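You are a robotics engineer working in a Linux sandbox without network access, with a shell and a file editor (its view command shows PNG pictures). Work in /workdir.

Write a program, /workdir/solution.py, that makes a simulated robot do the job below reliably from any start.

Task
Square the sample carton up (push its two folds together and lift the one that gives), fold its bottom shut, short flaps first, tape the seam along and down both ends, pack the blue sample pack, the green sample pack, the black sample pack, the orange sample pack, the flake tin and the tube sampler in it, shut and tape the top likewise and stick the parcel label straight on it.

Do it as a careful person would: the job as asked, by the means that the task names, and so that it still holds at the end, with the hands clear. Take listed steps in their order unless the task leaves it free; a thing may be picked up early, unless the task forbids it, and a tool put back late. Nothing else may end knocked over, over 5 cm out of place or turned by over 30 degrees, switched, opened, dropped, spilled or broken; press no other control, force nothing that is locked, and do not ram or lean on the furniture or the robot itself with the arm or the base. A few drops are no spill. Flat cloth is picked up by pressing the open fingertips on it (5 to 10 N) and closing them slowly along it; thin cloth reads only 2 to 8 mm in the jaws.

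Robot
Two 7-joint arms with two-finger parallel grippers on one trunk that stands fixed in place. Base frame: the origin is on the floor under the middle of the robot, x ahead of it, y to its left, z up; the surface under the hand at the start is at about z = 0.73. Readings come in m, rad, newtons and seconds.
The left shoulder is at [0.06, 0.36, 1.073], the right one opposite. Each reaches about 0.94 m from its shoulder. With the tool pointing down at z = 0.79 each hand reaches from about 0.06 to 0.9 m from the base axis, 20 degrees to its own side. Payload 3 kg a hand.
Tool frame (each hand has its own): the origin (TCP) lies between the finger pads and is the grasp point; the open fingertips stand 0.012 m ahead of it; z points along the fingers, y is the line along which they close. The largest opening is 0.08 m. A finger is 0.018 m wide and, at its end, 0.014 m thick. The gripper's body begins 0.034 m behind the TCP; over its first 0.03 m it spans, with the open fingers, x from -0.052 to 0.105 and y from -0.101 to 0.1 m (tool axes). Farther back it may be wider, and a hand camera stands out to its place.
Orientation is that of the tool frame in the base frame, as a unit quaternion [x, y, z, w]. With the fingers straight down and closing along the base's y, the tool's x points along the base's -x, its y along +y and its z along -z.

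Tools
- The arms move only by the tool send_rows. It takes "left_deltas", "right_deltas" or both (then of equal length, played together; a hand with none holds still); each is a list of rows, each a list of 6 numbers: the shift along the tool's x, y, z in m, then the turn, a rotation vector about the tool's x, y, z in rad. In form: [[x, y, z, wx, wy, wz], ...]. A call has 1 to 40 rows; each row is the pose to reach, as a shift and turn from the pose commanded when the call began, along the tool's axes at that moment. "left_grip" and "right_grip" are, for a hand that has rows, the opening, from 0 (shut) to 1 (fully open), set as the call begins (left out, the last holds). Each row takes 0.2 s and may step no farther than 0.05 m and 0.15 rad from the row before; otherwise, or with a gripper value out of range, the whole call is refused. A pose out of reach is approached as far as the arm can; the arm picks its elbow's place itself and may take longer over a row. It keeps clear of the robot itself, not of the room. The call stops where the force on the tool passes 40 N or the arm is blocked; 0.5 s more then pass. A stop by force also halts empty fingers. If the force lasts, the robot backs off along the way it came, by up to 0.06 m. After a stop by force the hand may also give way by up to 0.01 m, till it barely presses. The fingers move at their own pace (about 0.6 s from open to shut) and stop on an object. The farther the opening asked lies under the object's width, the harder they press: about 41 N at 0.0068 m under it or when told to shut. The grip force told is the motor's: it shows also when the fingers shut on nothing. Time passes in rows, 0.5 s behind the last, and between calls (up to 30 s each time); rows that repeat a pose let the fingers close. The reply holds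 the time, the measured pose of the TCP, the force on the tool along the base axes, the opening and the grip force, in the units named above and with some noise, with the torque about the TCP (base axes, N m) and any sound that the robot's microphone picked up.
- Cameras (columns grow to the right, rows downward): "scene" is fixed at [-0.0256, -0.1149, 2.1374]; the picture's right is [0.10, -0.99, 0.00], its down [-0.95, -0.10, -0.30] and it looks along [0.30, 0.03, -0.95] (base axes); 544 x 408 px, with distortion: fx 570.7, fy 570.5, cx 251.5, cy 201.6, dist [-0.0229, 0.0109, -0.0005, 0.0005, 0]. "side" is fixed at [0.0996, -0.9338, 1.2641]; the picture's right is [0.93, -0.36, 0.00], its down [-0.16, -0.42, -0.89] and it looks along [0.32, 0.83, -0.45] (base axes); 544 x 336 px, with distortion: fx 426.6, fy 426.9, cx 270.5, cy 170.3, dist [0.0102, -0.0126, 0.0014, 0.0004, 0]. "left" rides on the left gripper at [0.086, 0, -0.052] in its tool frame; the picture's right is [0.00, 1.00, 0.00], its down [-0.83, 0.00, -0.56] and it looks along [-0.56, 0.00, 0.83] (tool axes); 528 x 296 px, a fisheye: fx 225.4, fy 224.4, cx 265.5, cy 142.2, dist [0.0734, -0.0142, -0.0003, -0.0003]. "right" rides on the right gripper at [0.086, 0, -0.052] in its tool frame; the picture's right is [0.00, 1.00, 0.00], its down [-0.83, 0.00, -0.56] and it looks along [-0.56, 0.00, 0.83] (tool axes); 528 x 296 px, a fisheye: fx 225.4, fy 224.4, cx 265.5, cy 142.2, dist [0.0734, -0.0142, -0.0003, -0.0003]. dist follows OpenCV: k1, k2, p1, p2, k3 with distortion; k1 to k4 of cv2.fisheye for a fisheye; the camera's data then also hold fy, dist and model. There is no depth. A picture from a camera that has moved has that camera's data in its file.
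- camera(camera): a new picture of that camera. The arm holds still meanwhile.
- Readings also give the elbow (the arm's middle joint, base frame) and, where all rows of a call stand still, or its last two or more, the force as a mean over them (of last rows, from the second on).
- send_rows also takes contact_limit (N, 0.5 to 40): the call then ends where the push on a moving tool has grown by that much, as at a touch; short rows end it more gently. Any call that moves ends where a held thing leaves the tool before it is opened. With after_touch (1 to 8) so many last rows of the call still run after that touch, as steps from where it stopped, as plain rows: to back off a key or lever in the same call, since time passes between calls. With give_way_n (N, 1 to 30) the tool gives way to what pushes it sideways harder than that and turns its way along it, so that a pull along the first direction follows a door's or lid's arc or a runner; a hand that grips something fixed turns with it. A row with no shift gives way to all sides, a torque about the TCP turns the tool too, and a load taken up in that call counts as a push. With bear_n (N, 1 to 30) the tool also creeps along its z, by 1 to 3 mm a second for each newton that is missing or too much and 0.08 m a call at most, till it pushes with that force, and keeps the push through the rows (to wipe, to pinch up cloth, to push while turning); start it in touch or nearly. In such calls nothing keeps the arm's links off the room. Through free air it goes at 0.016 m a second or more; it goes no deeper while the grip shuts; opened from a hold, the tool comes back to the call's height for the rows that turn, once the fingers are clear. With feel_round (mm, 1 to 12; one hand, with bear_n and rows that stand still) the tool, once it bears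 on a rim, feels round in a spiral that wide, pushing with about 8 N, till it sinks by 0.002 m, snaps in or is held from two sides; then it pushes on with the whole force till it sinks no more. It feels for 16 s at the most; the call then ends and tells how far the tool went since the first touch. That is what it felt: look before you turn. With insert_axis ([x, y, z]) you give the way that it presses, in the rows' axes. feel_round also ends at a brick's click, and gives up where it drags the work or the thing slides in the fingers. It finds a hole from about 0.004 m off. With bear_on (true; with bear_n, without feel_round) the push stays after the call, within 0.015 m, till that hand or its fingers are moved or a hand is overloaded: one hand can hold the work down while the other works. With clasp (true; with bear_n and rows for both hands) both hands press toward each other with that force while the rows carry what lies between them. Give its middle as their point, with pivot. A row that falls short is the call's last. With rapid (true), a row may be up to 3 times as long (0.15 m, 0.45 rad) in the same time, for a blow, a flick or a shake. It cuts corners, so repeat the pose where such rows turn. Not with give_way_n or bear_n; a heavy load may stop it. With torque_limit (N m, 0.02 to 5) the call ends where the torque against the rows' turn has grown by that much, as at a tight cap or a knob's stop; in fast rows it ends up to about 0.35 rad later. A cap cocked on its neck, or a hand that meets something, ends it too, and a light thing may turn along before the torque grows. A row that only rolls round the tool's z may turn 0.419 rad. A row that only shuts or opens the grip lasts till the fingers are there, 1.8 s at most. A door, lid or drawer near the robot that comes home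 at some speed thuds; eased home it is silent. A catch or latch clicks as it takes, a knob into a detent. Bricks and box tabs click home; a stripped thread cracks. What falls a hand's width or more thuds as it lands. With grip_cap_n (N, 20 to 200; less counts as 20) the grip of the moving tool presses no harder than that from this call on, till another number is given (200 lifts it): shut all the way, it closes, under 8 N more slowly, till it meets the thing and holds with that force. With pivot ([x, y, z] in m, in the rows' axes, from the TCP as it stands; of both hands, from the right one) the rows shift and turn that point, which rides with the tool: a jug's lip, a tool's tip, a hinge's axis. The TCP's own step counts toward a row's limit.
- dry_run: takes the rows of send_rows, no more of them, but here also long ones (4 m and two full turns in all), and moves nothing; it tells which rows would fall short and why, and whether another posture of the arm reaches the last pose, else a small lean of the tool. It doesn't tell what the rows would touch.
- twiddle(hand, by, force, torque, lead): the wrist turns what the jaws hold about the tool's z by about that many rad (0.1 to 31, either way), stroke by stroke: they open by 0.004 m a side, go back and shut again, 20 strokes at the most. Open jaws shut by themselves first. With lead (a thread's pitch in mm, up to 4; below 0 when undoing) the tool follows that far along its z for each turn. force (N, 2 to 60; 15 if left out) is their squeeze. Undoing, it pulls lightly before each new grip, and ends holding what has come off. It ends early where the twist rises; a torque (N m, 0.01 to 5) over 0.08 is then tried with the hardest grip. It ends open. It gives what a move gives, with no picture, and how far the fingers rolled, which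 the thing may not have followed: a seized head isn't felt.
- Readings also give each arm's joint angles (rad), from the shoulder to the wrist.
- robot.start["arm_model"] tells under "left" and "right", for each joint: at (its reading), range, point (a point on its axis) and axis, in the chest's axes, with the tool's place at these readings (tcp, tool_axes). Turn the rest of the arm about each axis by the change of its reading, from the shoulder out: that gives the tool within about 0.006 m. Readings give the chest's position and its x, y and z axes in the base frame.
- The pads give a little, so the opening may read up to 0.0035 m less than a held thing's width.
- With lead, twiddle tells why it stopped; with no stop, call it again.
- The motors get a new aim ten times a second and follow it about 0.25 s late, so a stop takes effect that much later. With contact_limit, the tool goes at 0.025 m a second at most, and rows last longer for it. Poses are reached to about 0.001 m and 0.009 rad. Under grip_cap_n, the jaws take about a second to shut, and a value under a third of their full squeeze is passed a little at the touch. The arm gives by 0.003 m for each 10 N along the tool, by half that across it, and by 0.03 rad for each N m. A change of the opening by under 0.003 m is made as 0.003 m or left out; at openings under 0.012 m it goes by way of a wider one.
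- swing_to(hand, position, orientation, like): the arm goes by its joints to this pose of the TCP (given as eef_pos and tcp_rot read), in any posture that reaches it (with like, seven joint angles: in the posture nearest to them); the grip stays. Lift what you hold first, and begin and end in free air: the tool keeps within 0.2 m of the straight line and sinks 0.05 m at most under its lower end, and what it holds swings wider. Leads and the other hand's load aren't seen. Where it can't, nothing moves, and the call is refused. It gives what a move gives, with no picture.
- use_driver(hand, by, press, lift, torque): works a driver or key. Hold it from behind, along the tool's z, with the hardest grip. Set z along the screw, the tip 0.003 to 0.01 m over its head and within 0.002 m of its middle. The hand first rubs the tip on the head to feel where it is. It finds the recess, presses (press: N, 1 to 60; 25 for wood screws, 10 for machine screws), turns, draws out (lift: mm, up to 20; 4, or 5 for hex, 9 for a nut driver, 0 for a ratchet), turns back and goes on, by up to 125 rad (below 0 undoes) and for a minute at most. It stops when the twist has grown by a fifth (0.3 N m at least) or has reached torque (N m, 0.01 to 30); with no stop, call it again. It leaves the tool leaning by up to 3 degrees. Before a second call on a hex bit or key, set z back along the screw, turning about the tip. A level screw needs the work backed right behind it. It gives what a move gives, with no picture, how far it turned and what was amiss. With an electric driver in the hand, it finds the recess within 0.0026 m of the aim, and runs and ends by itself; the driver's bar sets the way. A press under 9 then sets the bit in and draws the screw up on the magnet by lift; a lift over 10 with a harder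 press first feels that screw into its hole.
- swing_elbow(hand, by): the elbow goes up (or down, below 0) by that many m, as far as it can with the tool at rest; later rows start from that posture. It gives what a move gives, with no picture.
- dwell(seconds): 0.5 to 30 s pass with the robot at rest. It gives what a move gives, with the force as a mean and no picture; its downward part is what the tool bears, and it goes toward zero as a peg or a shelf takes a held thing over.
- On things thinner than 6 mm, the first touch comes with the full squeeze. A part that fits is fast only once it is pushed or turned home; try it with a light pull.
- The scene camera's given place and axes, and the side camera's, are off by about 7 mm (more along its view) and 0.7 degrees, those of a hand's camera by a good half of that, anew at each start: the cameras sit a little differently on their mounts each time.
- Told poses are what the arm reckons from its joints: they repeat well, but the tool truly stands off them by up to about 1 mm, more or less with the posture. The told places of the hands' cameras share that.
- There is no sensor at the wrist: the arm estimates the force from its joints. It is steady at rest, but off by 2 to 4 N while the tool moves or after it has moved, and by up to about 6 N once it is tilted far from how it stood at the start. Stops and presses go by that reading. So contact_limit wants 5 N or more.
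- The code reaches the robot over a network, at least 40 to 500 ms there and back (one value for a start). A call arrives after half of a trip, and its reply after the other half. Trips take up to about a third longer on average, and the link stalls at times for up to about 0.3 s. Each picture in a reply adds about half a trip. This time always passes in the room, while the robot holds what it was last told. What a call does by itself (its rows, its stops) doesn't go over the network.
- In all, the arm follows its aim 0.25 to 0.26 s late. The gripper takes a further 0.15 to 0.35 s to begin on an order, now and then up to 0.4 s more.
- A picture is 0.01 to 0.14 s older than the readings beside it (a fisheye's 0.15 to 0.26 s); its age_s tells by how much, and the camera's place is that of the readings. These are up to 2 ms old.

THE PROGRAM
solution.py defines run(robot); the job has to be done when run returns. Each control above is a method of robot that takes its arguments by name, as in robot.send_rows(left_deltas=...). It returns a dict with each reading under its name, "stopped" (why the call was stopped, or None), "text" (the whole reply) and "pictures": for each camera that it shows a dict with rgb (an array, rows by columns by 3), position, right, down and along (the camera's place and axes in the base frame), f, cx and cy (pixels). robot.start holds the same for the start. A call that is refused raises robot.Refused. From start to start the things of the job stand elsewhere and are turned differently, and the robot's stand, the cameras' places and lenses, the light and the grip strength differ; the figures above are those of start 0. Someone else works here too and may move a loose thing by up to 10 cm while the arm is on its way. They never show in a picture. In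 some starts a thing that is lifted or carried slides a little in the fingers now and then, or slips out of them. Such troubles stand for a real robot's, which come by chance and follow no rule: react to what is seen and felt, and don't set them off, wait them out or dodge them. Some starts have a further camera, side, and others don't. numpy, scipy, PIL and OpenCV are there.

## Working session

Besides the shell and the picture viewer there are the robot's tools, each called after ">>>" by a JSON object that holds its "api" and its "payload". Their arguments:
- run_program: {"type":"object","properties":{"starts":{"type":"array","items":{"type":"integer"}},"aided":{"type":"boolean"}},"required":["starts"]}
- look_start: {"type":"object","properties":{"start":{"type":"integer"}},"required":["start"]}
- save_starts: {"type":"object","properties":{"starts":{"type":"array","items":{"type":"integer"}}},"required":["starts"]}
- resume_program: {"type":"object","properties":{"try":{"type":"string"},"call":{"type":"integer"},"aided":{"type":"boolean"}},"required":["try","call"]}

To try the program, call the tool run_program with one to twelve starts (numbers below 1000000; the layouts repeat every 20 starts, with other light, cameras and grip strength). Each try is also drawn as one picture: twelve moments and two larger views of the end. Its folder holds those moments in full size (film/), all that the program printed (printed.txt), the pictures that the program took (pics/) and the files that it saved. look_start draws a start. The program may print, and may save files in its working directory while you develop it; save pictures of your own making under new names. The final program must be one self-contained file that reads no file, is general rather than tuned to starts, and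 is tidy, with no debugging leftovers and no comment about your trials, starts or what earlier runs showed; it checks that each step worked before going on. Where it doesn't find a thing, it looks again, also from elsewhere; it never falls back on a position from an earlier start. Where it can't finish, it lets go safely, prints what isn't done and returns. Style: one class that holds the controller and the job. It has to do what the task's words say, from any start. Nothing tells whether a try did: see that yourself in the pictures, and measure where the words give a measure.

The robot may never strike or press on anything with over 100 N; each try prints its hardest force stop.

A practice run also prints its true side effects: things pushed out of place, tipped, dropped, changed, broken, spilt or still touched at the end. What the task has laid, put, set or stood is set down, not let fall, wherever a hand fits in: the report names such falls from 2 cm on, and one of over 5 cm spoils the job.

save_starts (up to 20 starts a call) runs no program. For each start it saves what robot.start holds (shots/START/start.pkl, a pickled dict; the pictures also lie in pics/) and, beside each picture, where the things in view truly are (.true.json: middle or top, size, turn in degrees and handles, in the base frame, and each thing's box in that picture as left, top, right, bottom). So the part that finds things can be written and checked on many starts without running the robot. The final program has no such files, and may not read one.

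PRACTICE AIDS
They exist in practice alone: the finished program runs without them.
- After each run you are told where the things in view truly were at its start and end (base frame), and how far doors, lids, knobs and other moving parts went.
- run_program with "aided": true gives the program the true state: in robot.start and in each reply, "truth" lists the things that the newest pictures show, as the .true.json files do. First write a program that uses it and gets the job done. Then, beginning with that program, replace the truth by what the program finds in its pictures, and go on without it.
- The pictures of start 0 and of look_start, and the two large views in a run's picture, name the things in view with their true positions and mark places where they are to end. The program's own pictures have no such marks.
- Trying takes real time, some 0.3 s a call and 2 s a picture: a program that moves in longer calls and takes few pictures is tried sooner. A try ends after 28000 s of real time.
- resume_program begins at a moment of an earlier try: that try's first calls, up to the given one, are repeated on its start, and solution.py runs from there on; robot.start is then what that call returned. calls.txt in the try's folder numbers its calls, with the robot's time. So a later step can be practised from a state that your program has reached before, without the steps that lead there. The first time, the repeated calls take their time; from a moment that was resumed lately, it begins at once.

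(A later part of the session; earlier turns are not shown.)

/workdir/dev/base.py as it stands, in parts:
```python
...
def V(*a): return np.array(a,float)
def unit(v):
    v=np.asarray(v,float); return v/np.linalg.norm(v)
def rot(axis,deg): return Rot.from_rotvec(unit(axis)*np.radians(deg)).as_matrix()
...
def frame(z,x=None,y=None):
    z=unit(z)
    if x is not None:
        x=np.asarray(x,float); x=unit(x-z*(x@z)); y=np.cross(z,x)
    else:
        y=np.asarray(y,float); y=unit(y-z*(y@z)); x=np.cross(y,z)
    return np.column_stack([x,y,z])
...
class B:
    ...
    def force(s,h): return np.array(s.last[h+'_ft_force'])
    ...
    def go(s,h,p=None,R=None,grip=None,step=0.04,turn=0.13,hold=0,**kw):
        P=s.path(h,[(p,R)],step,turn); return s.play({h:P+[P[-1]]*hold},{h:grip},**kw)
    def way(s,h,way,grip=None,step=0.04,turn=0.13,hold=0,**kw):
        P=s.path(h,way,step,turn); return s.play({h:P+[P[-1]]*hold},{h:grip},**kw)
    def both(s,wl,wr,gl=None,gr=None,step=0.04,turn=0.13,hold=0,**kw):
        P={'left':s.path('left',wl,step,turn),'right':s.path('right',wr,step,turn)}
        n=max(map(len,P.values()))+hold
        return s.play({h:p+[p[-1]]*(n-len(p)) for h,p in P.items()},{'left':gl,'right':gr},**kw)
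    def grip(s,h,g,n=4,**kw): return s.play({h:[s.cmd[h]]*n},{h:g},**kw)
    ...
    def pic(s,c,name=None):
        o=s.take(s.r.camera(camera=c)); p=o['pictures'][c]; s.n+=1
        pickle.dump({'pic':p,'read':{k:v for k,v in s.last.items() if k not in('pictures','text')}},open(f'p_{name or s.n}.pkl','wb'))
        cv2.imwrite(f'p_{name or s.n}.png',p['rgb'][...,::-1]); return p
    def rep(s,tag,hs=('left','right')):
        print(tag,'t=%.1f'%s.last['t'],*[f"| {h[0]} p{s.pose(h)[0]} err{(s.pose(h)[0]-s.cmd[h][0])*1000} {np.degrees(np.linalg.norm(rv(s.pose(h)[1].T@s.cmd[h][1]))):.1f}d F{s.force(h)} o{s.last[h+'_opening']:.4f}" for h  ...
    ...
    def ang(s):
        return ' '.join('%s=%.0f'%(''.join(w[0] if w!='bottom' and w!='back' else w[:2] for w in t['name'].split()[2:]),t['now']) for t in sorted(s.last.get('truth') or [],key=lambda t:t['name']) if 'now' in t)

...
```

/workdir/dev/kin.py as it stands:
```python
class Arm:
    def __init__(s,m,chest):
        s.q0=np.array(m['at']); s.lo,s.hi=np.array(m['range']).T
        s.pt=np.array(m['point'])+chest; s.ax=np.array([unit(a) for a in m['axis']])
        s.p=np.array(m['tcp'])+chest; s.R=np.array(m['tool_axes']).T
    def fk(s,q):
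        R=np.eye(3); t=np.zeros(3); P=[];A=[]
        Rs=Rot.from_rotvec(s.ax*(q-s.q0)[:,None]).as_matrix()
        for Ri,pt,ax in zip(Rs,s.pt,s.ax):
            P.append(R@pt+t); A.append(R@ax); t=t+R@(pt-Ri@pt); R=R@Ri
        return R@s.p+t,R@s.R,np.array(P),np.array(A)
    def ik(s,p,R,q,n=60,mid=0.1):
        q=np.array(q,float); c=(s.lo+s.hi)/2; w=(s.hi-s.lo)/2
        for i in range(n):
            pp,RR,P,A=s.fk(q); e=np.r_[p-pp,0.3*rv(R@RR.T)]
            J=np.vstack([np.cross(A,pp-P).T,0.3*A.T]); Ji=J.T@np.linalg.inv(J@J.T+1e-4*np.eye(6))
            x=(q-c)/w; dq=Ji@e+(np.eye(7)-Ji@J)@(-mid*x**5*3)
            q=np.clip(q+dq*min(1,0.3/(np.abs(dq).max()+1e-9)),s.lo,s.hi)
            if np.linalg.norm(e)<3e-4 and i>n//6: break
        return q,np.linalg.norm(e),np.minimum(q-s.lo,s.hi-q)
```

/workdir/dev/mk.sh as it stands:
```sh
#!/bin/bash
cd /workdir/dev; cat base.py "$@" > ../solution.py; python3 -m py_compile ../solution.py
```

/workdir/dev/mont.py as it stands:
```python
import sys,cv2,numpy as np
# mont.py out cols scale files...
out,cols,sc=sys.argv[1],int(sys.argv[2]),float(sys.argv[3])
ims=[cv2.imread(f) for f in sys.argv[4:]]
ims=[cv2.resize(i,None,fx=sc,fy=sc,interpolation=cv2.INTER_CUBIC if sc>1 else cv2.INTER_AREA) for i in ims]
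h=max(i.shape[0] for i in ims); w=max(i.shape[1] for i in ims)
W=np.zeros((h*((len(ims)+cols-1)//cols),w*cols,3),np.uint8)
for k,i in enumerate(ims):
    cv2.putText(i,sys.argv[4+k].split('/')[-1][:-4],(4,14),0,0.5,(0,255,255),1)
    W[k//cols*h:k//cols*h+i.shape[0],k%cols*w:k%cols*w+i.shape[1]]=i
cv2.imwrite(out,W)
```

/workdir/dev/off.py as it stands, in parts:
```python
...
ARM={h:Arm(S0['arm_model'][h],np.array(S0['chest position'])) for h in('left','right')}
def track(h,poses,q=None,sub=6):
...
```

>>> {"api": "resume_program", "payload": {"try": "012_start6", "call": 82, "aided": true}}

```text
start 6: the program ran to its end; ended at 225 s after 81 calls; force stops 7, the hardest at 48 N; side effects: wj carton left bottom is still touched; picture: runs/013_start6/film.png
truly, at the start (base frame, m): sample carton middle [0.462, -0.043, 0.732], turned -86.0 degrees; sample pack middle [0.351, 0.16, 0.752], turned 0.0 degrees; sample carton inside top [0.417, -0.046, 0.813], turned -86.0 degrees; sample pack middle [0.439, 0.16, 0.752], turned 0.0 degrees; sample pack middle [0.527, 0.16, 0.752], turned 0.0 degrees; sample pack middle [0.615, 0.16, 0.752], turned 0.0 degrees; flake tin middle [0.402, 0.282, 0.753], turned -90.0 degrees; tube sampler middle [0.552, 0.282, 0.757], turned -90.0 degrees; parcel label middle [0.527, -0.57, 0.805], turned -89.0 degrees; sample board middle [0.482, 0.212, 0.735], turned -90.0 degrees; sample carton back top flap middle [0.564, -0.196, 0.741], turned to 0.1 degrees (shut 90.0, open 0.0); sample carton back wall middle [0.473, -0.202, 0.741], turned to 178.0 degrees (shut 90.0, open 0.0); red tape gun middle [0.509, -0.404, 0.759], turned -8.0 degrees; sample carton right wall middle [0.475, -0.237, 0.735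], turned to 2.0 degrees (shut 90.0, open 0.0); muslin middle [0.663, 0.44, 0.752], its own corners [[0.67, 0.476, 0.731], [0.763, 0.472, 0.75], [0.599, 0.44, 0.772], [0.529, 0.456, 0.735]], 20% lying open; sample carton back bottom flap middle [0.382, -0.209, 0.741], turned to 0.1 degrees (shut 90.0, open 0.0)
truly, at the end (base frame, m): sample carton middle [0.397, -0.076, 0.862], turned -84.0 degrees; sample pack middle [0.353, 0.168, 0.752], turned 2.0 degrees; sample carton inside top [0.478, -0.068, 0.907], turned -84.0 degrees; sample pack middle [0.443, 0.187, 0.752], turned -2.0 degrees; sample pack middle [0.528, 0.175, 0.752], turned 1.0 degrees; sample pack middle [0.616, 0.175, 0.752], turned 1.0 degrees; flake tin middle [0.401, 0.292, 0.753], turned -88.0 degrees; tube sampler middle [0.551, 0.296, 0.757], turned -89.0 degrees; parcel label middle [0.527, -0.57, 0.805], turned -89.0 degrees; sample carton left bottom flap middle [0.466, 0.054, 0.95], turned to -7.1 degrees (shut 90.0, open 0.0); sample carton right bottom flap middle [0.486, -0.146, 0.922], turned to 69.8 degrees (shut 90.0, open 0.0); sample carton left wall middle [0.467, 0.049, 0.863], turned to 90.4 degrees (shut 90.0, open 0.0); sample carton right wall middle [0.49, -0.184, 0.862], turned to 90.4 degrees (shut 90.0, open 0.0); sample carton front bottom flap middle [0.398, -0.076, 0.953], turned to 0.6 degrees (shut 90.0, open 0.0); sample carton back bottom flap middle [0.56, -0.059, 0.953], turned to -0.5 degrees (shut 90.0, open 0.0); sample carton back wall middle [0.56, -0.058, 0.862], turned to 89.6 degrees (shut 90.0, open 0.0)
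truly, parts that move: sample carton back top flap turns from 90 (shut) to 0 (open) degrees: 0.1 at the start, 0.1 to 0.1 on the way, 0.1 at the end; sample carton back wall turns from 90 (shut) to 0 (open) degrees: 178 at the start, 87.4 to 178 on the way, 89.6 at the end; sample carton right wall turns from 90 (shut) to 0 (open) degrees: 2 at the start, 2 to 92.6 on the way, 90.4 at the end; sample carton back bottom flap turns from 90 (shut) to 0 (open) degrees: 0.1 at the start, -2.6 to 1.4 on the way, -0.5 at the end; sample carton right bottom flap turns from 90 (shut) to 0 (open) degrees: 0.5 at the start, 0.4 to 123 on the way, 69.8 at the end; sample carton right top flap turns from 90 (shut) to 0 (open) degrees: -0.1 at the start, -0.1 to -0.1 on the way, -0.1 at the end; sample carton left bottom flap turns from 90 (shut) to 0 (open) degrees: 0.1 at the start, -8.9 to 0.1 on the way, -7.1 at the end; sample carton left wall turns from 90 (shut) to 0 (open) degrees: 92.6 at the start, 87.3 to 92.6 on the way, 90.4 at the end
=-0 baw=91 fbof=0 lbof=-0 ltf=0 lw=89 rbof=0
[[-0.9384 -0.2384 -0.25  ]
 [-0.0488  0.8079 -0.5874]
 [ 0.342  -0.539  -0.7698]]
   ! stopped in row 3 (right hand): the force on the tool passed its limit at 40 N (the readings are from after the stop); the commanded pose is now the measured one
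   ! stopped in row 4 (right hand): the force on the tool passed its limit at 48 N (the readings are from after the stop) (hand on the other arm); the commanded pose is now the measured one
   ! stopped in row 3 (right hand): the force on the tool passed its limit at 44 N (the readings are from after the stop) (hand on the other arm); the commanded pose is now the measured one
30 babof=-0 baw=92 fbof=0 lbof=-7 lw=88 rbof=28 rw=88 [24.4753 10.4431 11.4   ] None
   rest babof=-0 baw=91 fbof=0 lbof=-2 lw=89 rbof=11 rw=89
   ! stopped in row 2 (right hand): the force on the tool passed its limit at 43 N (the readings are from after the stop) (hand on the other arm); the commanded pose is now the measured one
   ! stopped in row 3 (right hand): the force on the tool passed its limit at 40 N (the readings are from after the stop) (hand on the other arm); the commanded pose is now the measured one
60 babof=-0 baw=90 fbof=0 lbof=-6 lw=90 rbof=49 rw=90 [24.3104  5.3448 -4.8   ] None
   rest babof=-0 baw=90 fbof=0 lbof=-4 lw=90 rbof=22 rw=90
   ! stopped in row 2 (right hand): the force on the tool passed its limit at 40 N (the readings are from after the stop) (hand on the other arm); the commanded pose is now the measured one
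90 babof=-0 baw=89 fbof=0 lbof=-6 lw=91 rbof=94 rw=91 [-3.4613  4.6861 -9.7   ] None
   rest babof=-0 baw=89 fbof=0 lbof=-6 lw=91 rbof=49 rw=91
110 babof=-0 fbof=0 lbof=-8 lw=91 rbof=108 rtf=-0 rw=91 [-11.9071   4.0238   0.6   ] None
   rest babof=-0 baw=89 fbof=0 lbof=-6 lw=91 rbof=58 rw=91
135 babof=-0 fbof=1 lbof=-9 lw=91 rbof=117 rtf=-0 rw=91 [-14.0342   1.631   11.8   ] None
   rest babof=-0 baw=89 fbof=1 lbof=-5 lw=91 rbof=66 rw=91
   ! stopped in row 2 (right hand): the force on the tool passed its limit at 44 N (the readings are from after the stop); the commanded pose is now the measured one
150 babof=-0 fbof=1 lbof=-9 lw=90 rbof=110 rtf=-0 rw=90 [-4.9166  3.6603 -1.6   ] stopped in row 2 (right hand): the force on the tool passed its limit at 44 N (the readings are from after the stop); the commanded pose is now the measured one
   rest babof=-0 baw=90 fbof=1 lbof=-7 lw=90 rbof=70 rw=90
   rest babof=-0 baw=90 fbof=1 lbof=-7 lw=90 rbof=70 rw=90
```

```bash
cd /workdir; python3 dev/mont.py v/a.png 2 1.4 runs/013_start6/p_s*.png
```

```text
(no output)
```

View /workdir/v/a.png

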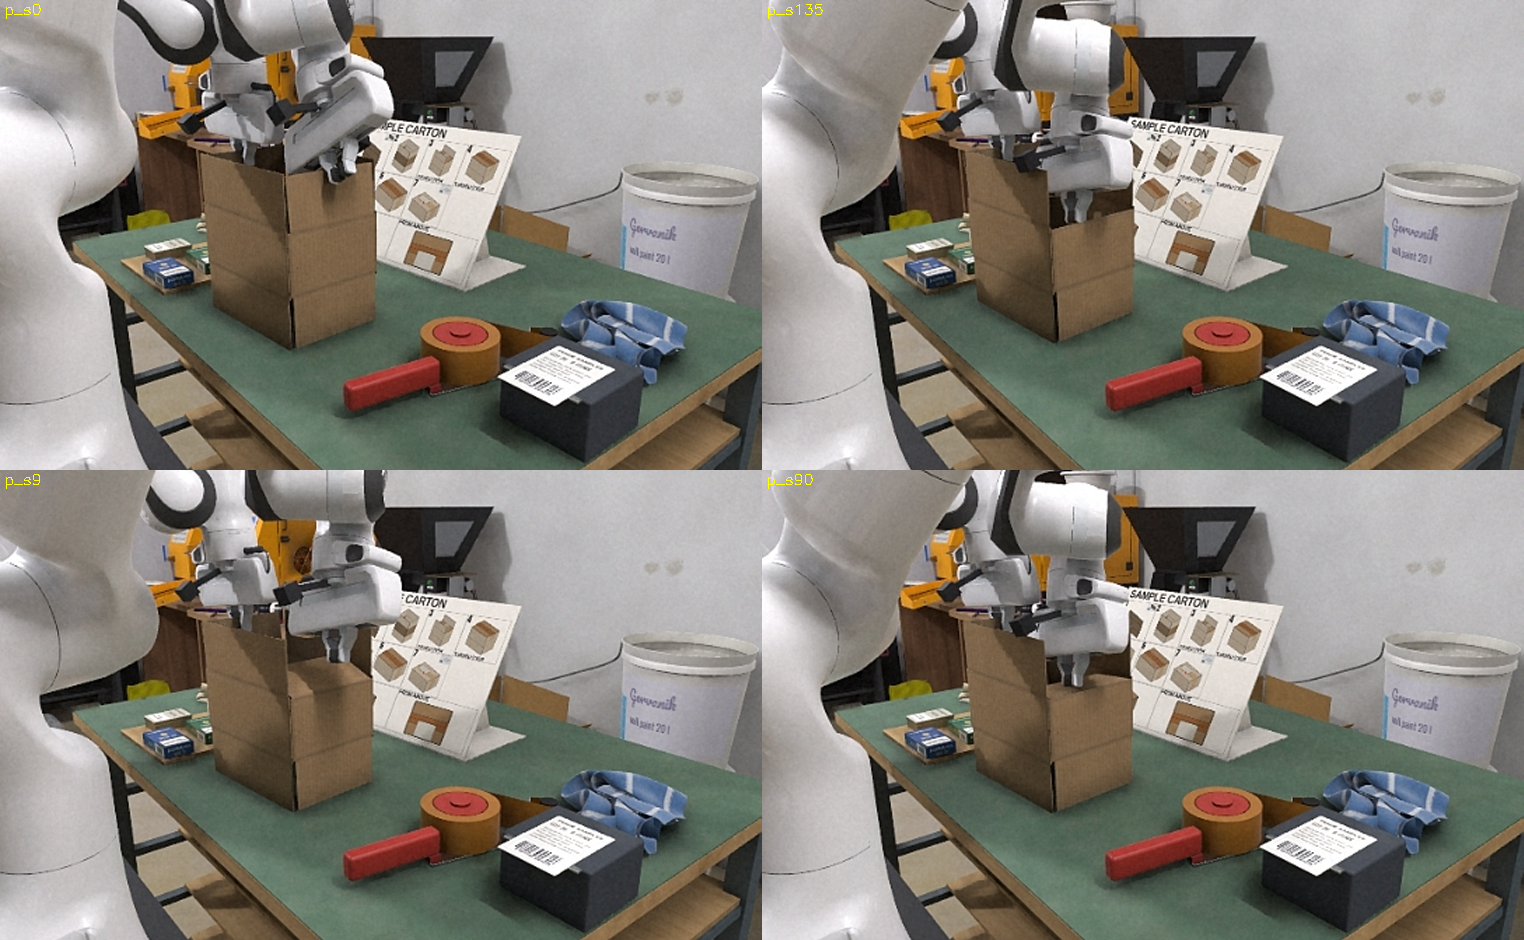

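```bash
cd /workdir/dev
python3 - <<'E'
exec(open('/workdir/dev/off.py').read())
for h in ARM:
    A=ARM[h]; print(h,A.q0,A.lo,A.hi); print(np.c_[A.pt,A.ax]); print(A.p,A.R)
    p,R,P,Ax=A.fk(np.zeros(7)); print(np.c_[P,Ax],p,R)
E
```

```text
left [ 0.0593 -0.3074  0.0866  2.4604  0.0316  0.9886  0.125 ] [-2.8623 -1.7279 -2.8623  0.1047 -2.8623 -0.576  -3.6477] [2.8623 1.7279 2.8623 3.0369 2.8623 3.1241 2.0769]
[[ 0.0601  0.3598  1.073   0.      0.     -1.    ]
 [ 0.0601  0.3598  1.073   0.0592  0.9982  0.    ]
 [-0.0353  0.3655  1.3742  0.3019 -0.0179 -0.9532]
 [ 0.0425  0.3537  1.3991  0.1412  0.9896  0.0261]
 [ 0.4053  0.3057  1.2564 -0.8283  0.1037  0.5506]
 [ 0.4053  0.3057  1.2564  0.1241  0.9923 -0.0002]
 [ 0.4925  0.2948  1.1494  0.0008  0.0001  1.    ]]
[0.4924 0.2948 1.0494] [[-1.     -0.0006 -0.0008]
 [-0.0006  1.     -0.0001]
 [ 0.0008 -0.0001 -1.    ]]
[[ 0.0601  0.3598  1.073   0.      0.     -1.    ]
 [ 0.0601  0.3598  1.073  -0.0001  1.      0.    ]
 [ 0.0601  0.3598  1.389  -0.0001  0.     -1.    ]
 [ 0.1427  0.3598  1.389  -0.0002  1.     -0.    ]
 [ 0.0602  0.3598  1.7731  0.      0.     -1.    ]
 [ 0.0602  0.3598  1.7731 -0.0003  1.      0.    ]
 [-0.0277  0.3598  1.88    0.0001  0.     -1.    ]] [-0.0277  0.3598  1.98  ] [[ 1.     -0.0002 -0.0001]
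 [ 0.0002  1.     -0.    ]
 [ 0.0001  0.      1.    ]]
right [ 0.5224 -0.034   0.0775  2.2944  0.0033  0.8819  0.5978] [-2.8623 -1.7279 -2.8623  0.1047 -2.8623 -0.576  -3.6477] [2.8623 1.7279 2.8623 3.0369 2.8623 3.1241 2.0769]
[[ 0.0601 -0.3602  1.073   0.      0.      1.    ]
 [ 0.0601 -0.3602  1.073  -0.4989  0.8667  0.    ]
 [ 0.0508 -0.3656  1.3888 -0.0295 -0.017   0.9994]
 [ 0.1189 -0.319   1.3916 -0.5644  0.8255 -0.0026]
 [ 0.407  -0.1226  1.2109  0.6377  0.434  -0.6363]
 [ 0.407  -0.1226  1.2109 -0.5627  0.8267  0.    ]
 [ 0.4797 -0.0731  1.1038 -0.0007 -0.0005 -1.    ]]
[ 0.4796 -0.0732  1.0038] [[-1.      0.0002 -0.0007]
 [ 0.0002  1.     -0.0005]
 [ 0.0007 -0.0005 -1.    ]]
[[ 0.0601 -0.3602  1.073   0.      0.      1.    ]
 [ 0.0601 -0.3602  1.073   0.0001  1.      0.    ]
 [ 0.0601 -0.3602  1.389  -0.     -0.      1.    ]
 [ 0.1427 -0.3602  1.389   0.0001  1.      0.    ]
 [ 0.0602 -0.3602  1.7729  0.0001 -0.      1.    ]
 [ 0.0602 -0.3602  1.7729  0.0001  1.     -0.    ]
 [-0.0278 -0.3602  1.88    0.0001 -0.      1.    ]] [-0.0278 -0.3603  1.98  ] [[ 1.      0.0001  0.0001]
 [-0.0001  1.     -0.    ]
 [-0.0001  0.      1.    ]]
```

```bash
cd /workdir/dev; cat >> kin.py <<'E'
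HAND=np.array([[0,y,-0.056,0.023] for y in np.linspace(-0.08,0.08,7)]+[[0,y,-0.08,0.028] for y in np.linspace(-0.072,0.072,5)]+
  [[-0.033,0,-0.066,0.024],[0.092,0,-0.069,0.024],[0.055,0,-0.09,0.014],[0,0,-0.115,0.045],[0,0,-0.15,0.048],[0,0.06,-0.14,0.028],[0,-0.06,-0.14,0.028],[0,0,-0.2,0.05],[0,0,-0.24,0.046],[0,0,0.002,0.012],[0,0,-0.02,0.018]])
def balls(A,q):
    p,R,P,Ax=A.fk(q); out=[np.c_[p+HAND[:,:3]@R.T,HAND[:,3]]]
    w,e,sh=P[5],P[3],P[1]
    L=[(w,0.055),(w+Ax[5]*0.05,0.055),(w-Ax[5]*0.05,0.055),(e,0.065),(e+Ax[3]*0.06,0.06),(e-Ax[3]*0.06,0.06),(sh,0.08),(sh+Ax[1]*0.07,0.07),(sh-Ax[1]*0.07,0.07),(sh-Z*0.12,0.07),(sh-Z*0.22,0.08)]
    k=P[3]+(P[4]-P[3])-Ax[4]*((P[4]-P[3])@Ax[4])
    L+=[(w+(k-w)*t,0.075 if t<0.5 else 0.062) for t in (0.2,0.4,0.6,0.8,1)]+[(sh+(P[2]-sh)*t,0.062) for t in (0.4,0.7,1)]
    out.append([[*c,r] for c,r in L]); return np.vstack(out)
def gap(a,b): return (np.linalg.norm(a[:,None,:3]-b[None,:,:3],axis=2)-a[:,None,3]-b[None,:,3]).min()
E
cat > h1.py <<'E'
def lean(d,deg,cam):
    t=np.radians(deg); return frame(-Z*np.cos(t)-unit(d)*np.sin(t),x=cam)
def tcp(tip,R): return tip-R[:,2]*0.012,R
def carton(b):
    b.pic('side'); c=b.T('sample carton') or b.truth['sample carton']; w=b.T('back wall') or b.truth['sample carton back wall']
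    o=(V(*c['centre'])+V(*w['centre']))/2; a=np.radians(c['yaw']); e=V(np.cos(a),np.sin(a),0)
    if e[1]<0: e=-e
    return o+Z*0.0505,e,np.cross(Z,e)
E
cat > e12.py <<'E'
def run(robot):
    b=B(robot)
    o,e,n=carton(b); print(o,e,b.ang())
    p,R=b.cmd['right']; p=p-Z*0.1
    b.go('right',p,R,step=0.02,hold=1); b.grip('right',0,n=6)
    Q=rot(Z,45-np.degrees(np.arctan2(e[1],e[0]))); W=V(0.47,-0.06,o[2])
    b.way('right',[(p+Z*0.01,R),(W+Q@(p-o)+Z*0.01,Q@R),(W+Q@(p-o),Q@R)],step=0.01,turn=0.08,hold=2); b.grip('right',0.4); b.go('right',b.cmd['right'][0]+Z*0.08)
    o,e,n=carton(b); print(o,e,b.ang())
    def short(h,pts):
        d=e if h=='left' else -e; m=n
        R=lean(d,20,d*0.5+m*0.866)
        return [tcp(o+d*s+Z*z-m*0.01,R) for s,z in pts]
    def two(f,pts,**kw): return b.both(f('left',pts),f('right',pts),**kw)
    two(short,[(0.15,0.13)],gl=0,gr=0); two(short,[(0.145,0.06)],hold=1); b.pic('side','s0')
    two(short,[(0.085,0.05),(0.08,0.02),(0.08,0.003)],step=0.008,hold=2); b.rep('sh'); print(b.ang()); b.pic('side','s1')
    two(short,[(0.09,0.13)],hold=2); print(b.ang()); o,e,n=carton(b); print(o,e)
    def long(h,pts):
        d=n if h=='left' else -n
        R=lean(d,25,d)
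        return [tcp(o+d*s+Z*z,R) for s,z in pts]
    two(long,[(0.13,0.14)]); two(long,[(0.105,0.06)],hold=1); b.pic('side','s2')
    for s,z in ((0.085,0.062),(0.075,0.06),(0.065,0.055),(0.05,0.045),(0.045,0.03),(0.04,0.015),(0.04,0.008)):
        two(long,[(s,z)],step=0.004,hold=3); print(s,z,b.ang(),b.force('left')@np.c_[e,n,Z],b.force('right')@np.c_[e,n,Z])
        if b.last['stopped']: break
    b.pic('side','s3')
E
./mk.sh h1.py e12.py; python3 - <<'E'
exec(open('/workdir/dev/off.py').read()); exec(open('/workdir/dev/h1.py').read())
o=V(0.47,-0.06,0.911); e=unit(V(1,1,0)); n=np.cross(Z,e)
def short(h,pts):
    d=e if h=='left' else -e; m=n
    R=lean(d,20,d*0.5+m*0.866)
    return [tcp(o+d*s+Z*z-m*0.01,R) for s,z in pts]
def long(h,pts):
    d=n if h=='left' else -n
    R=lean(d,25,d)
    return [tcp(o+d*s+Z*z,R) for s,z in pts]
T={h:track(h,short(h,[(0.15,0.13),(0.08,0),(0.09,0.13)])+long(h,[(0.13,0.14),(0.04,0.008)])) for h in ARM}
for a,c in zip(T['left'],T['right']): print(a[0].round(2),a[1].round(3),c[0].round(2),c[1].round(3),gap(balls(ARM['left'],a[0]),balls(ARM['right'],c[0])).round(3))
E
```

```text
[ 0.29  0.29  0.18  1.74  0.3   1.24 -0.93] 0.0 [ 0.43 -0.77  0.09  2.91  0.25  0.68  0.63] 0.0 0.168
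[ 0.37  0.39  0.22  1.95  0.33  0.91 -0.92] 0.0 [ 0.39 -0.15  0.28  2.81  0.57  0.15  0.41] 0.0 0.028
[ 0.35  0.23  0.21  1.83  0.31  1.19 -0.86] 0.0 [ 0.16 -0.57  0.43  2.74  0.52  0.65  0.48] 0.0 0.048
[ 0.4  -0.49  0.44  2.7   0.4   0.48 -0.27] 0.0 [ 0.42  0.13 -0.17  1.92  0.4   1.35 -2.25] 0.0 0.218
[ 0.16  0.14  0.56  2.5  -0.48  0.09  0.39] 0.0 [ 0.5   0.19 -0.06  2.2   0.52  0.97 -2.27] 0.0 0.038
```

>>> {"api": "resume_program", "payload": {"try": "012_start6", "call": 82, "aided": true}}

```text
start 6: the program ran to its end; ended at 146 s after 21 calls; force stops 1, the hardest at 48 N; side effects: wj carton back bottom is still touched; wj carton front bottom is still touched; picture: runs/014_start6/film.png
truly, at the start (base frame, m): sample carton middle [0.462, -0.043, 0.732], turned -86.0 degrees; sample pack middle [0.351, 0.16, 0.752], turned 0.0 degrees; sample carton inside top [0.417, -0.046, 0.813], turned -86.0 degrees; sample pack middle [0.439, 0.16, 0.752], turned 0.0 degrees; sample pack middle [0.527, 0.16, 0.752], turned 0.0 degrees; sample pack middle [0.615, 0.16, 0.752], turned 0.0 degrees; flake tin middle [0.402, 0.282, 0.753], turned -90.0 degrees; tube sampler middle [0.552, 0.282, 0.757], turned -90.0 degrees; parcel label middle [0.527, -0.57, 0.805], turned -89.0 degrees; sample board middle [0.482, 0.212, 0.735], turned -90.0 degrees; sample carton back top flap middle [0.564, -0.196, 0.741], turned to 0.1 degrees (shut 90.0, open 0.0); sample carton back wall middle [0.473, -0.202, 0.741], turned to 178.0 degrees (shut 90.0, open 0.0); red tape gun middle [0.509, -0.404, 0.759], turned -8.0 degrees; sample carton right wall middle [0.475, -0.237, 0.735], turned to 2.0 degrees (shut 90.0, open 0.0); muslin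 middle [0.663, 0.44, 0.752], its own corners [[0.67, 0.476, 0.731], [0.763, 0.472, 0.75], [0.599, 0.44, 0.772], [0.529, 0.456, 0.735]], 20% lying open; sample carton back bottom flap middle [0.382, -0.209, 0.741], turned to 0.1 degrees (shut 90.0, open 0.0)
truly, at the end (base frame, m): sample carton middle [0.422, 0.001, 0.861], turned -136.0 degrees; sample pack middle [0.353, 0.168, 0.752], turned 2.0 degrees; sample carton inside top [0.479, -0.058, 0.906], turned -136.0 degrees; sample pack middle [0.443, 0.187, 0.752], turned -2.0 degrees; sample pack middle [0.528, 0.175, 0.752], turned 1.0 degrees; sample pack middle [0.616, 0.175, 0.752], turned 1.0 degrees; flake tin middle [0.401, 0.292, 0.753], turned -88.0 degrees; tube sampler middle [0.551, 0.296, 0.757], turned -89.0 degrees; parcel label middle [0.527, -0.57, 0.805], turned -89.0 degrees; sample carton front bottom flap middle [0.424, 0.0, 0.953], turned to 3.0 degrees (shut 90.0, open 0.0); sample carton back bottom flap middle [0.534, -0.115, 0.953], turned to 3.1 degrees (shut 90.0, open 0.0); sample carton back wall middle [0.535, -0.117, 0.862], turned to 90.1 degrees (shut 90.0, open 0.0); sample carton right bottom flap middle [0.412, -0.121, 0.94], turned to 38.3 degrees (shut 90.0, open 0.0); sample carton left bottom flap middle [0.545, 0.005, 0.94], turned to 39.9 degrees (shut 90.0, open 0.0); sample carton right wall middle [0.394, -0.139, 0.862], turned to 89.9 degrees (shut 90.0, open 0.0); sample carton left wall middle [0.564, 0.023, 0.862], turned to 89.9 degrees (shut 90.0, open 0.0)
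truly, parts that move: sample carton back top flap turns from 90 (shut) to 0 (open) degrees: 0.1 at the start, 0.1 to 0.1 on the way, 0.1 at the end; sample carton back wall turns from 90 (shut) to 0 (open) degrees: 178 at the start, 90.1 to 178 on the way, 90.1 at the end; sample carton right wall turns from 90 (shut) to 0 (open) degrees: 2 at the start, 2 to 89.9 on the way, 89.9 at the end; sample carton back bottom flap turns from 90 (shut) to 0 (open) degrees: 0.1 at the start, -0.5 to 3.2 on the way, 3.1 at the end; sample carton right bottom flap turns from 90 (shut) to 0 (open) degrees: 0.5 at the start, 0.5 to 77.3 on the way, 38.3 at the end; sample carton left bottom flap turns from 90 (shut) to 0 (open) degrees: 0.1 at the start, 0.1 to 80.3 on the way, 39.9 at the end; sample carton front bottom flap turns from 90 (shut) to 0 (open) degrees: 0.3 at the start, 0.3 to 3.2 on the way, 3 at the end; sample carton left wall turns from 90 (shut) to 0 (open) degrees: 87.3 at the start, 86.6 to 89.9 on the way, 89.9 at the end
[ 0.462  -0.0915  0.9115] [-0.0523  0.9986 -0.    ] babof=-0 baw=93 fbof=0 lbof=0 lw=87 rbof=0 rw=87
[ 0.471  -0.0575  0.9115] [ 0.7071  0.7071 -0.    ] babof=0 baw=93 fbof=0 lbof=0 lw=87 rbof=0 rw=87
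sh t=132.2 | l p[ 0.5358 -0.0079  0.9301] err[-1.7417 -2.7996  4.3237] 0.1d F[-2.  -3.7  9.3] o0.0000 | r p[ 0.4211 -0.1227  0.9307] err[2.4996 1.3417 4.9237] 0.6d F[ 2.2  1.3 12.7] o0.0000
babof=0 baw=92 fbof=0 lbof=80 lw=88 rbof=77 rw=88
babof=0 baw=92 fbof=0 lbof=40 lw=88 rbof=38 rw=88
[ 0.4735 -0.0555  0.9115] [ 0.7193  0.6947 -0.    ]
0.085 0.062 babof=3 baw=90 fbof=3 lbof=40 lw=90 rbof=38 rw=90 [0.3949 5.7353 0.5   ] [-1.6876 -8.6575  1.6   ]
0.075 0.06 babof=3 baw=90 fbof=3 lbof=40 lw=90 rbof=38 rw=90 [ 0.7571 33.6059  1.5   ] [ -3.022 -33.504   4.1  ]
   ! stopped in row 2 (left hand): the force on the tool passed its limit at 48 N (the readings are from after the stop); the commanded pose is now the measured one
0.065 0.055 babof=3 baw=90 fbof=3 lbof=40 lw=90 rbof=38 rw=90 [-0.3695  0.9129 -1.    ] [-1.3868 -1.5801  0.4   ]
```

```bash
cd /workdir; python3 dev/mont.py v/a.png 2 1.4 runs/014_start6/p_s*.png; cat runs/014_start6/calls.txt | tail -21 | tr '\n' ';'
```

```text
83 113.3 s camera;84 115.1 s send_rows;85 117.3 s send_rows;86 120.9 s send_rows;87 122.7 s send_rows;88 123.8 s send_rows;89 123.9 s camera;90 126.9 s send_rows;91 128.1 s send_rows;92 128.2 s camera;93 132.2 s send_rows;94 132.3 s camera;95 134.1 s send_rows;96 134.2 s camera;97 138.8 s send_rows;98 140.2 s send_rows;99 140.3 s camera;100 142.7 s send_rows;101 144.5 s send_rows;102 145.4 s send_rows;103 145.5 s camera;
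```

View /workdir/v/a.png

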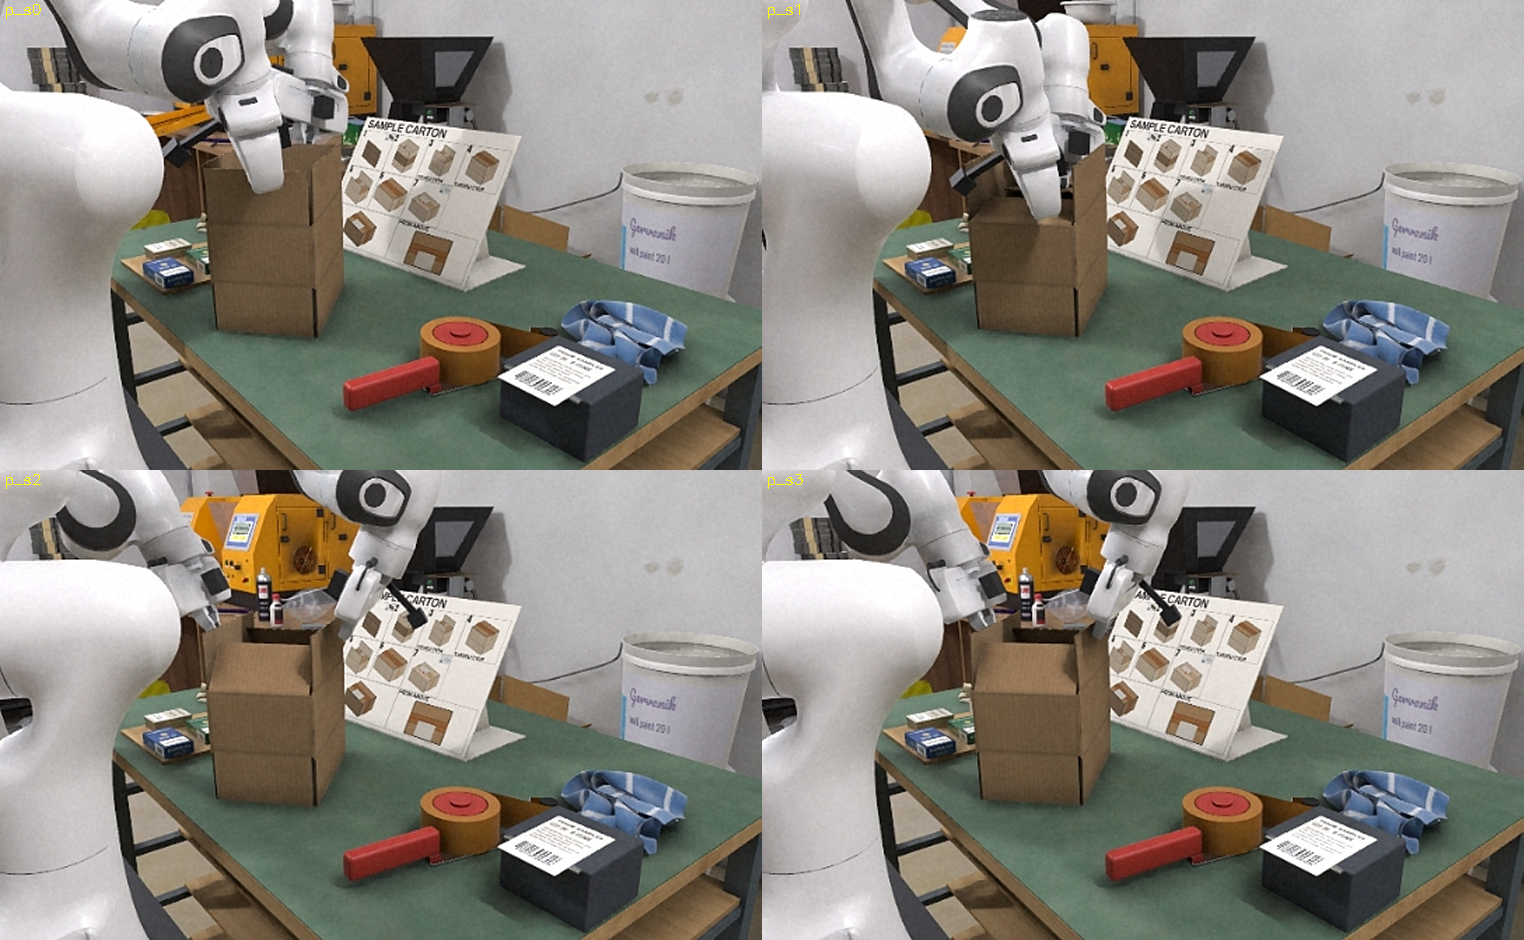

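```bash
cd /workdir/dev
cat > e13.py <<'E'
def run(robot):
    b=B(robot)
    o,e,n=carton(b); print(o,e,b.ang()); E=np.c_[e,n,Z]
    def st(tag): print(tag,b.ang(),'FL',b.force('left')@E,'FR',b.force('right')@E,b.last['stopped'] or '')
    def long(h,pts,ln=20):
        d=n if h=='left' else -n
        R=lean(d,ln,d)
        return [tcp(o+d*s+Z*z,R) for s,z in pts]
    def two(f,pts,**kw): return b.both(f('left',pts),f('right',pts),**kw)
    b.both(long('left',[(0.12,0.15)]),long('right',[(0.12,0.15)]),gl=0,gr=0)
    two(long,[(0.055,0.11),(0.055,0.062)],step=0.02,hold=2); st('in'); b.pic('side','s0')
    for s,z in ((0.09,0.055),(0.115,0.04),(0.13,0.02),(0.135,0.0)):
        two(long,[(s,z)],step=0.008,hold=3); st('spread')
    b.pic('side','s1')
    two(long,[(0.135,0.13)],hold=2); st('rest'); o,e,n=carton(b); print(o,e)
    RL=lean(e,45,e); RR=frame(-Z,x=-n)
    def L(s,z): return [tcp(o+e*s+Z*z+n*0.02,RL)]
    def R(s,z): return [tcp(o-e*(s-0.04)+Z*z-n*0.04,RR)]
    b.both(L(0.16,0.14),R(0.14,0.14),gr=1); b.both(L(0.14,0.055),R(0.135,0.055),hold=3); st('pre'); b.pic('side','s2')
    for s,z in ((0.1,0.05),(0.085,0.04),(0.08,0.02),(0.08,0.005)):
        b.both(L(s+0.008,z),R(s,z),step=0.008,hold=3); st('short')
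    b.pic('side','s3')
    b.way('right',R(0.07,0.025)+R(0.04,0.025)+R(0.04,0.003),step=0.008,hold=3); st('mid'); b.pic('side','s4')
    b.way('left',L(0.15,0.06)+L(0.15,0.12)); st('off')
    b.way('left',long('left',[(0.2,0.12),(0.175,0.035)],30),hold=2); st('pre')
    for th in (-40,-20,0,20,40,60,75,88):
        t=np.radians(th); r=0.055
        b.way('left',long('left',[(0.08-r*np.sin(t)+0.013*np.cos(t),0.004+r*np.cos(t)+0.006*np.sin(t))],30),step=0.008,hold=3); st(f'A{th}')
    b.pic('side','s5'); print(carton(b))
E
./mk.sh h1.py e13.py
```

```text
(no output)
```

>>> {"api": "resume_program", "payload": {"try": "014_start6", "call": 89, "aided": true}}

```text
start 6: the program crashed; ended at 175 s after 30 calls; force stops 0; side effects: wj carton left bottom is still touched; wj carton right bottom is still touched; wj carton front bottom is still touched; picture: runs/015_start6/film.png
truly, at the start (base frame, m): sample carton middle [0.462, -0.043, 0.732], turned -86.0 degrees; sample pack middle [0.351, 0.16, 0.752], turned 0.0 degrees; sample carton inside top [0.417, -0.046, 0.813], turned -86.0 degrees; sample pack middle [0.439, 0.16, 0.752], turned 0.0 degrees; sample pack middle [0.527, 0.16, 0.752], turned 0.0 degrees; sample pack middle [0.615, 0.16, 0.752], turned 0.0 degrees; flake tin middle [0.402, 0.282, 0.753], turned -90.0 degrees; tube sampler middle [0.552, 0.282, 0.757], turned -90.0 degrees; parcel label middle [0.527, -0.57, 0.805], turned -89.0 degrees; sample board middle [0.482, 0.212, 0.735], turned -90.0 degrees; sample carton back top flap middle [0.564, -0.196, 0.741], turned to 0.1 degrees (shut 90.0, open 0.0); sample carton back wall middle [0.473, -0.202, 0.741], turned to 178.0 degrees (shut 90.0, open 0.0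); red tape gun middle [0.509, -0.404, 0.759], turned -8.0 degrees; sample carton right wall middle [0.475, -0.237, 0.735], turned to 2.0 degrees (shut 90.0, open 0.0); muslin middle [0.663, 0.44, 0.752], its own corners [[0.67, 0.476, 0.731], [0.763, 0.472, 0.75], [0.599, 0.44, 0.772], [0.529, 0.456, 0.735]], 20% lying open; sample carton back bottom flap middle [0.382, -0.209, 0.741], turned to 0.1 degrees (shut 90.0, open 0.0)
truly, at the end (base frame, m): sample carton middle [0.415, -0.019, 0.861], turned -126.0 degrees; sample pack middle [0.353, 0.168, 0.752], turned 2.0 degrees; sample carton inside top [0.481, -0.068, 0.906], turned -126.0 degrees; sample pack middle [0.443, 0.187, 0.752], turned -2.0 degrees; sample pack middle [0.528, 0.175, 0.752], turned 1.0 degrees; sample pack middle [0.616, 0.175, 0.752], turned 1.0 degrees; flake tin middle [0.401, 0.292, 0.753], turned -88.0 degrees; tube sampler middle [0.551, 0.296, 0.757], turned -89.0 degrees; parcel label middle [0.527, -0.57, 0.805], turned -89.0 degrees; sample carton front bottom flap middle [0.436, -0.035, 0.943], turned to 39.7 degrees (shut 90.0, open 0.0); sample carton right bottom flap middle [0.436, -0.129, 0.911], turned to 86.3 degrees (shut 90.0, open 0.0); sample carton left bottom flap middle [0.527, -0.007, 0.911], turned to 86.4 degrees (shut 90.0, open 0.0); sample carton back wall middle [0.547, -0.117, 0.861], turned to 90.1 degrees (shut 90.0, open 0.0); sample carton back bottom flap middle [0.572, -0.135, 0.939], turned to -48.0 degrees (shut 90.0, open 0.0); sample carton right wall middle [0.412, -0.162, 0.861], turned to 89.9 degrees (shut 90.0, open 0.0); sample carton left wall middle [0.551, 0.026, 0.861], turned to 89.9 degrees (shut 90.0, open 0.0)
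truly, parts that move: sample carton back top flap turns from 90 (shut) to 0 (open) degrees: 0.1 at the start, 0.1 to 0.2 on the way, 0.2 at the end; sample carton back wall turns from 90 (shut) to 0 (open) degrees: 178 at the start, 82.7 to 178 on the way, 90.1 at the end; sample carton right wall turns from 90 (shut) to 0 (open) degrees: 2 at the start, 2 to 97.3 on the way, 89.9 at the end; sample carton back bottom flap turns from 90 (shut) to 0 (open) degrees: 0.1 at the start, -93.8 to 0.2 on the way, -48 at the end; sample carton right bottom flap turns from 90 (shut) to 0 (open) degrees: 0.5 at the start, 0.4 to 86.5 on the way, 86.3 at the end; sample carton left bottom flap turns from 90 (shut) to 0 (open) degrees: 0.1 at the start, 0.1 to 86.6 on the way, 86.4 at the end; sample carton front bottom flap turns from 90 (shut) to 0 (open) degrees: 0.3 at the start, -93.8 to 39.7 on the way, 39.7 at the end; sample carton left wall turns from 90 (shut) to 0 (open) degrees: 87.3 at the start, 86.6 to 97.3 on the way, 89.9 at the end
11.3   ] FR [-0.6364 -0.3536  9.    ] 
short babof=-48 baw=83 fbof=-48 lbof=79 lw=97 rbof=72 rw=97 FL [-4.9497 -2.5456 11.6   ] FR [0.1414 0.4243 8.2   ] 
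mid babof=-48 baw=87 fbof=-48 lbof=84 lw=93 rbof=84 rw=93 FL [2.3335 1.2021 4.5   ] FR [-3.7477 -3.4648  8.5   ] 
off babof=-48 baw=87 fbof=-48 lbof=85 lw=93 rbof=84 rw=93 FL [ 0.2828 -1.5556 -1.1   ] FR [-3.3234 -3.0406  8.2   ] 
pre babof=-48 baw=87 fbof=-48 lbof=86 lw=93 rbof=85 rw=93 FL [-1.1314 -0.8485 -0.1   ] FR [-2.3335 -1.9092  5.7   ] 
A-40 babof=-48 baw=87 fbof=-32 lbof=86 lw=93 rbof=85 rw=93 FL [-0.4243 -0.4243 -0.9   ] FR [-2.192  -2.3335  5.3   ] 
A-20 babof=-48 baw=88 fbof=-19 lbof=86 lw=92 rbof=86 rw=92 FL [ 1.8385  0.8485 -1.6   ] FR [-2.687  -2.2627  5.9   ] 
A0 babof=-48 baw=88 fbof=-4 lbof=86 lw=92 rbof=86 rw=92 FL [ 0.1414  2.8284 -2.9   ] FR [-1.9799 -3.1113  5.5   ] 
A20 babof=-48 baw=88 fbof=14 lbof=87 lw=92 rbof=86 rw=92 FL [ 0.0707  2.0506 -0.8   ] FR [-2.0506 -2.8991  5.6   ] 
A40 babof=-48 baw=89 fbof=30 lbof=86 lw=91 rbof=86 rw=91 FL [-0.9899  1.5556 -0.3   ] FR [-1.5556 -2.4042  4.5   ] 
A60 babof=-48 baw=90 fbof=40 lbof=86 lw=90 rbof=86 rw=90 FL [-0.3536  2.6163 12.1   ] FR [-0.3536 -3.7477  3.1   ] 
   ! left hand out of reach, approached as far as the arm can: row 1 (row 1: the arm would meet the other arm; short by 0.008 m and 0.0 rad)
Traceback (most recent call last):
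  File "solution.py", line 128, in run
    b.way('left',long('left',[(0.08-r*np.sin(t)+0.013*np.cos(t),0.004+r*np.cos(t)+0.006*np.sin(t))],30),step=0.008,hold=3); st(f'A{th}')
    ~~~~~^^^^^^^^^^^^^^^^^^^^^^^^^^^^^^^^^^^^^^^^^^^^^^^^^^^^^^^^^^^^^^^^^^^^^^^^^^^^^^^^^^^^^^^^^^^^^^^^^^^^^^^^^^^^^^^^^
  File "solution.py", line 64, in way
    P=s.path(h,way,step,turn); return s.play({h:P+[P[-1]]*hold},{h:grip},**kw)
                                      ~~~~~~^^^^^^^^^^^^^^^^^^^^^^^^^^^^^^^^^^
  File "solution.py", line 53, in play
    raise RuntimeError('short '+o['text'][-300:])
RuntimeError: short  0.122, -0.136, 2.328, 0.026, 0.688, -1.817]
right_elbow: [0.159, -0.2919, 1.3769]
left joints allow a turn about the tool's z of: [0.175, 0.0]
chest position: [-0.0002, 0.0002, 1.0731]
chest axes: [[1.0, 0.0, 0.0002], [0.0, 1.0, -0.0001], [-0.0002, 0.0001, 1.0]]
stops so far: 5, the hardest at 56 N
```

```bash
cd /workdir; head -14 runs/015_start6/printed.txt; python3 dev/mont.py v/a.png 3 1 runs/015_start6/p_s*.png; cat runs/015_start6/calls.txt | tail -30 | tr '\n' ';'
```

```text
[ 0.471  -0.0575  0.9115] [ 0.7071  0.7071 -0.    ] babof=0 baw=93 fbof=0 lbof=0 lw=87 rbof=0 rw=87
in babof=0 baw=93 fbof=0 lbof=0 lw=87 rbof=0 rw=87 FL [-1.1314 -0.4243 -0.4   ] FR [-1.6263 -1.0607  0.7   ] 
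spread babof=-20 baw=93 fbof=-20 lbof=0 lw=87 rbof=0 rw=87 FL [-2.6163 -6.5761  1.3   ] FR [-2.687   2.2627  5.    ] 
spread babof=-49 baw=93 fbof=-48 lbof=0 lw=87 rbof=0 rw=87 FL [-0.5657 -4.9497  3.8   ] FR [-1.9092  3.4648  7.9   ] 
spread babof=-74 batf=0 baw=93 fbof=-74 ftf=1 lbof=0 rbof=0 FL [-0.4243 -4.8083  3.8   ] FR [-1.8385  2.8284  6.    ] 
spread babof=-94 batf=0 baw=93 fbof=-94 ftf=2 lbof=0 rbof=0 FL [ 0.495  -3.3234  4.4   ] FR [-2.192   1.4849  5.    ] 
rest babof=-48 baw=93 fbof=-48 lbof=0 lw=87 rbof=0 rw=87 FL [-1.5556 -0.9899 -1.4   ] FR [-1.8385 -1.8385  0.5   ] 
[ 0.4695 -0.057   0.9115] [ 0.7071  0.7071 -0.    ]
pre babof=-48 baw=93 fbof=-48 lbof=0 lw=87 rbof=0 rw=87 FL [-0.4243 -0.1414  0.7   ] FR [-1.4142  0.8485  1.8   ] 
short babof=-48 baw=83 fbof=-48 lbof=14 lw=97 rbof=13 rw=97 FL [ 3.1113 -0.1414 -1.1   ] FR [-6.2225 -0.7071  4.6   ] 
short babof=-48 baw=83 fbof=-48 lbof=29 lw=97 rbof=32 rw=97 FL [ 1.6971 -1.6971  5.3   ] FR [-2.8991  1.2021  7.4   ] 
short babof=-48 baw=83 fbof=-48 lbof=48 lw=97 rbof=52 rw=97 FL [-0.3536 -0.9192 11.3   ] FR [-0.6364 -0.3536  9.    ] 
short babof=-48 baw=83 fbof=-48 lbof=79 lw=97 rbof=72 rw=97 FL [-4.9497 -2.5456 11.6   ] FR [0.1414 0.4243 8.2   ] 
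mid babof=-48 baw=87 fbof=-48 lbof=84 lw=93 rbof=84 rw=93 FL [2.3335 1.2021 4.5   ] FR [-3.7477 -3.4648  8.5   ] 
90 124.0 s camera;91 127.3 s send_rows;92 129.7 s send_rows;93 129.7 s camera;94 132.0 s send_rows;95 133.9 s send_rows;96 135.9 s send_rows;97 137.7 s send_rows;98 137.8 s camera;99 139.6 s send_rows;100 139.7 s camera;101 142.9 s send_rows;102 144.7 s send_rows;103 144.8 s camera;104 147.0 s send_rows;105 148.8 s send_rows;106 150.6 s send_rows;107 152.2 s send_rows;108 152.3 s camera;109 155.5 s send_rows;110 155.6 s camera;111 157.2 s send_rows;112 161.4 s send_rows;113 164.0 s send_rows;114 165.8 s send_rows;115 167.5 s send_rows;116 169.3 s send_rows;117 171.6 s send_rows;118 174.4 s send_rows;119 175.2 s send_rows;
```

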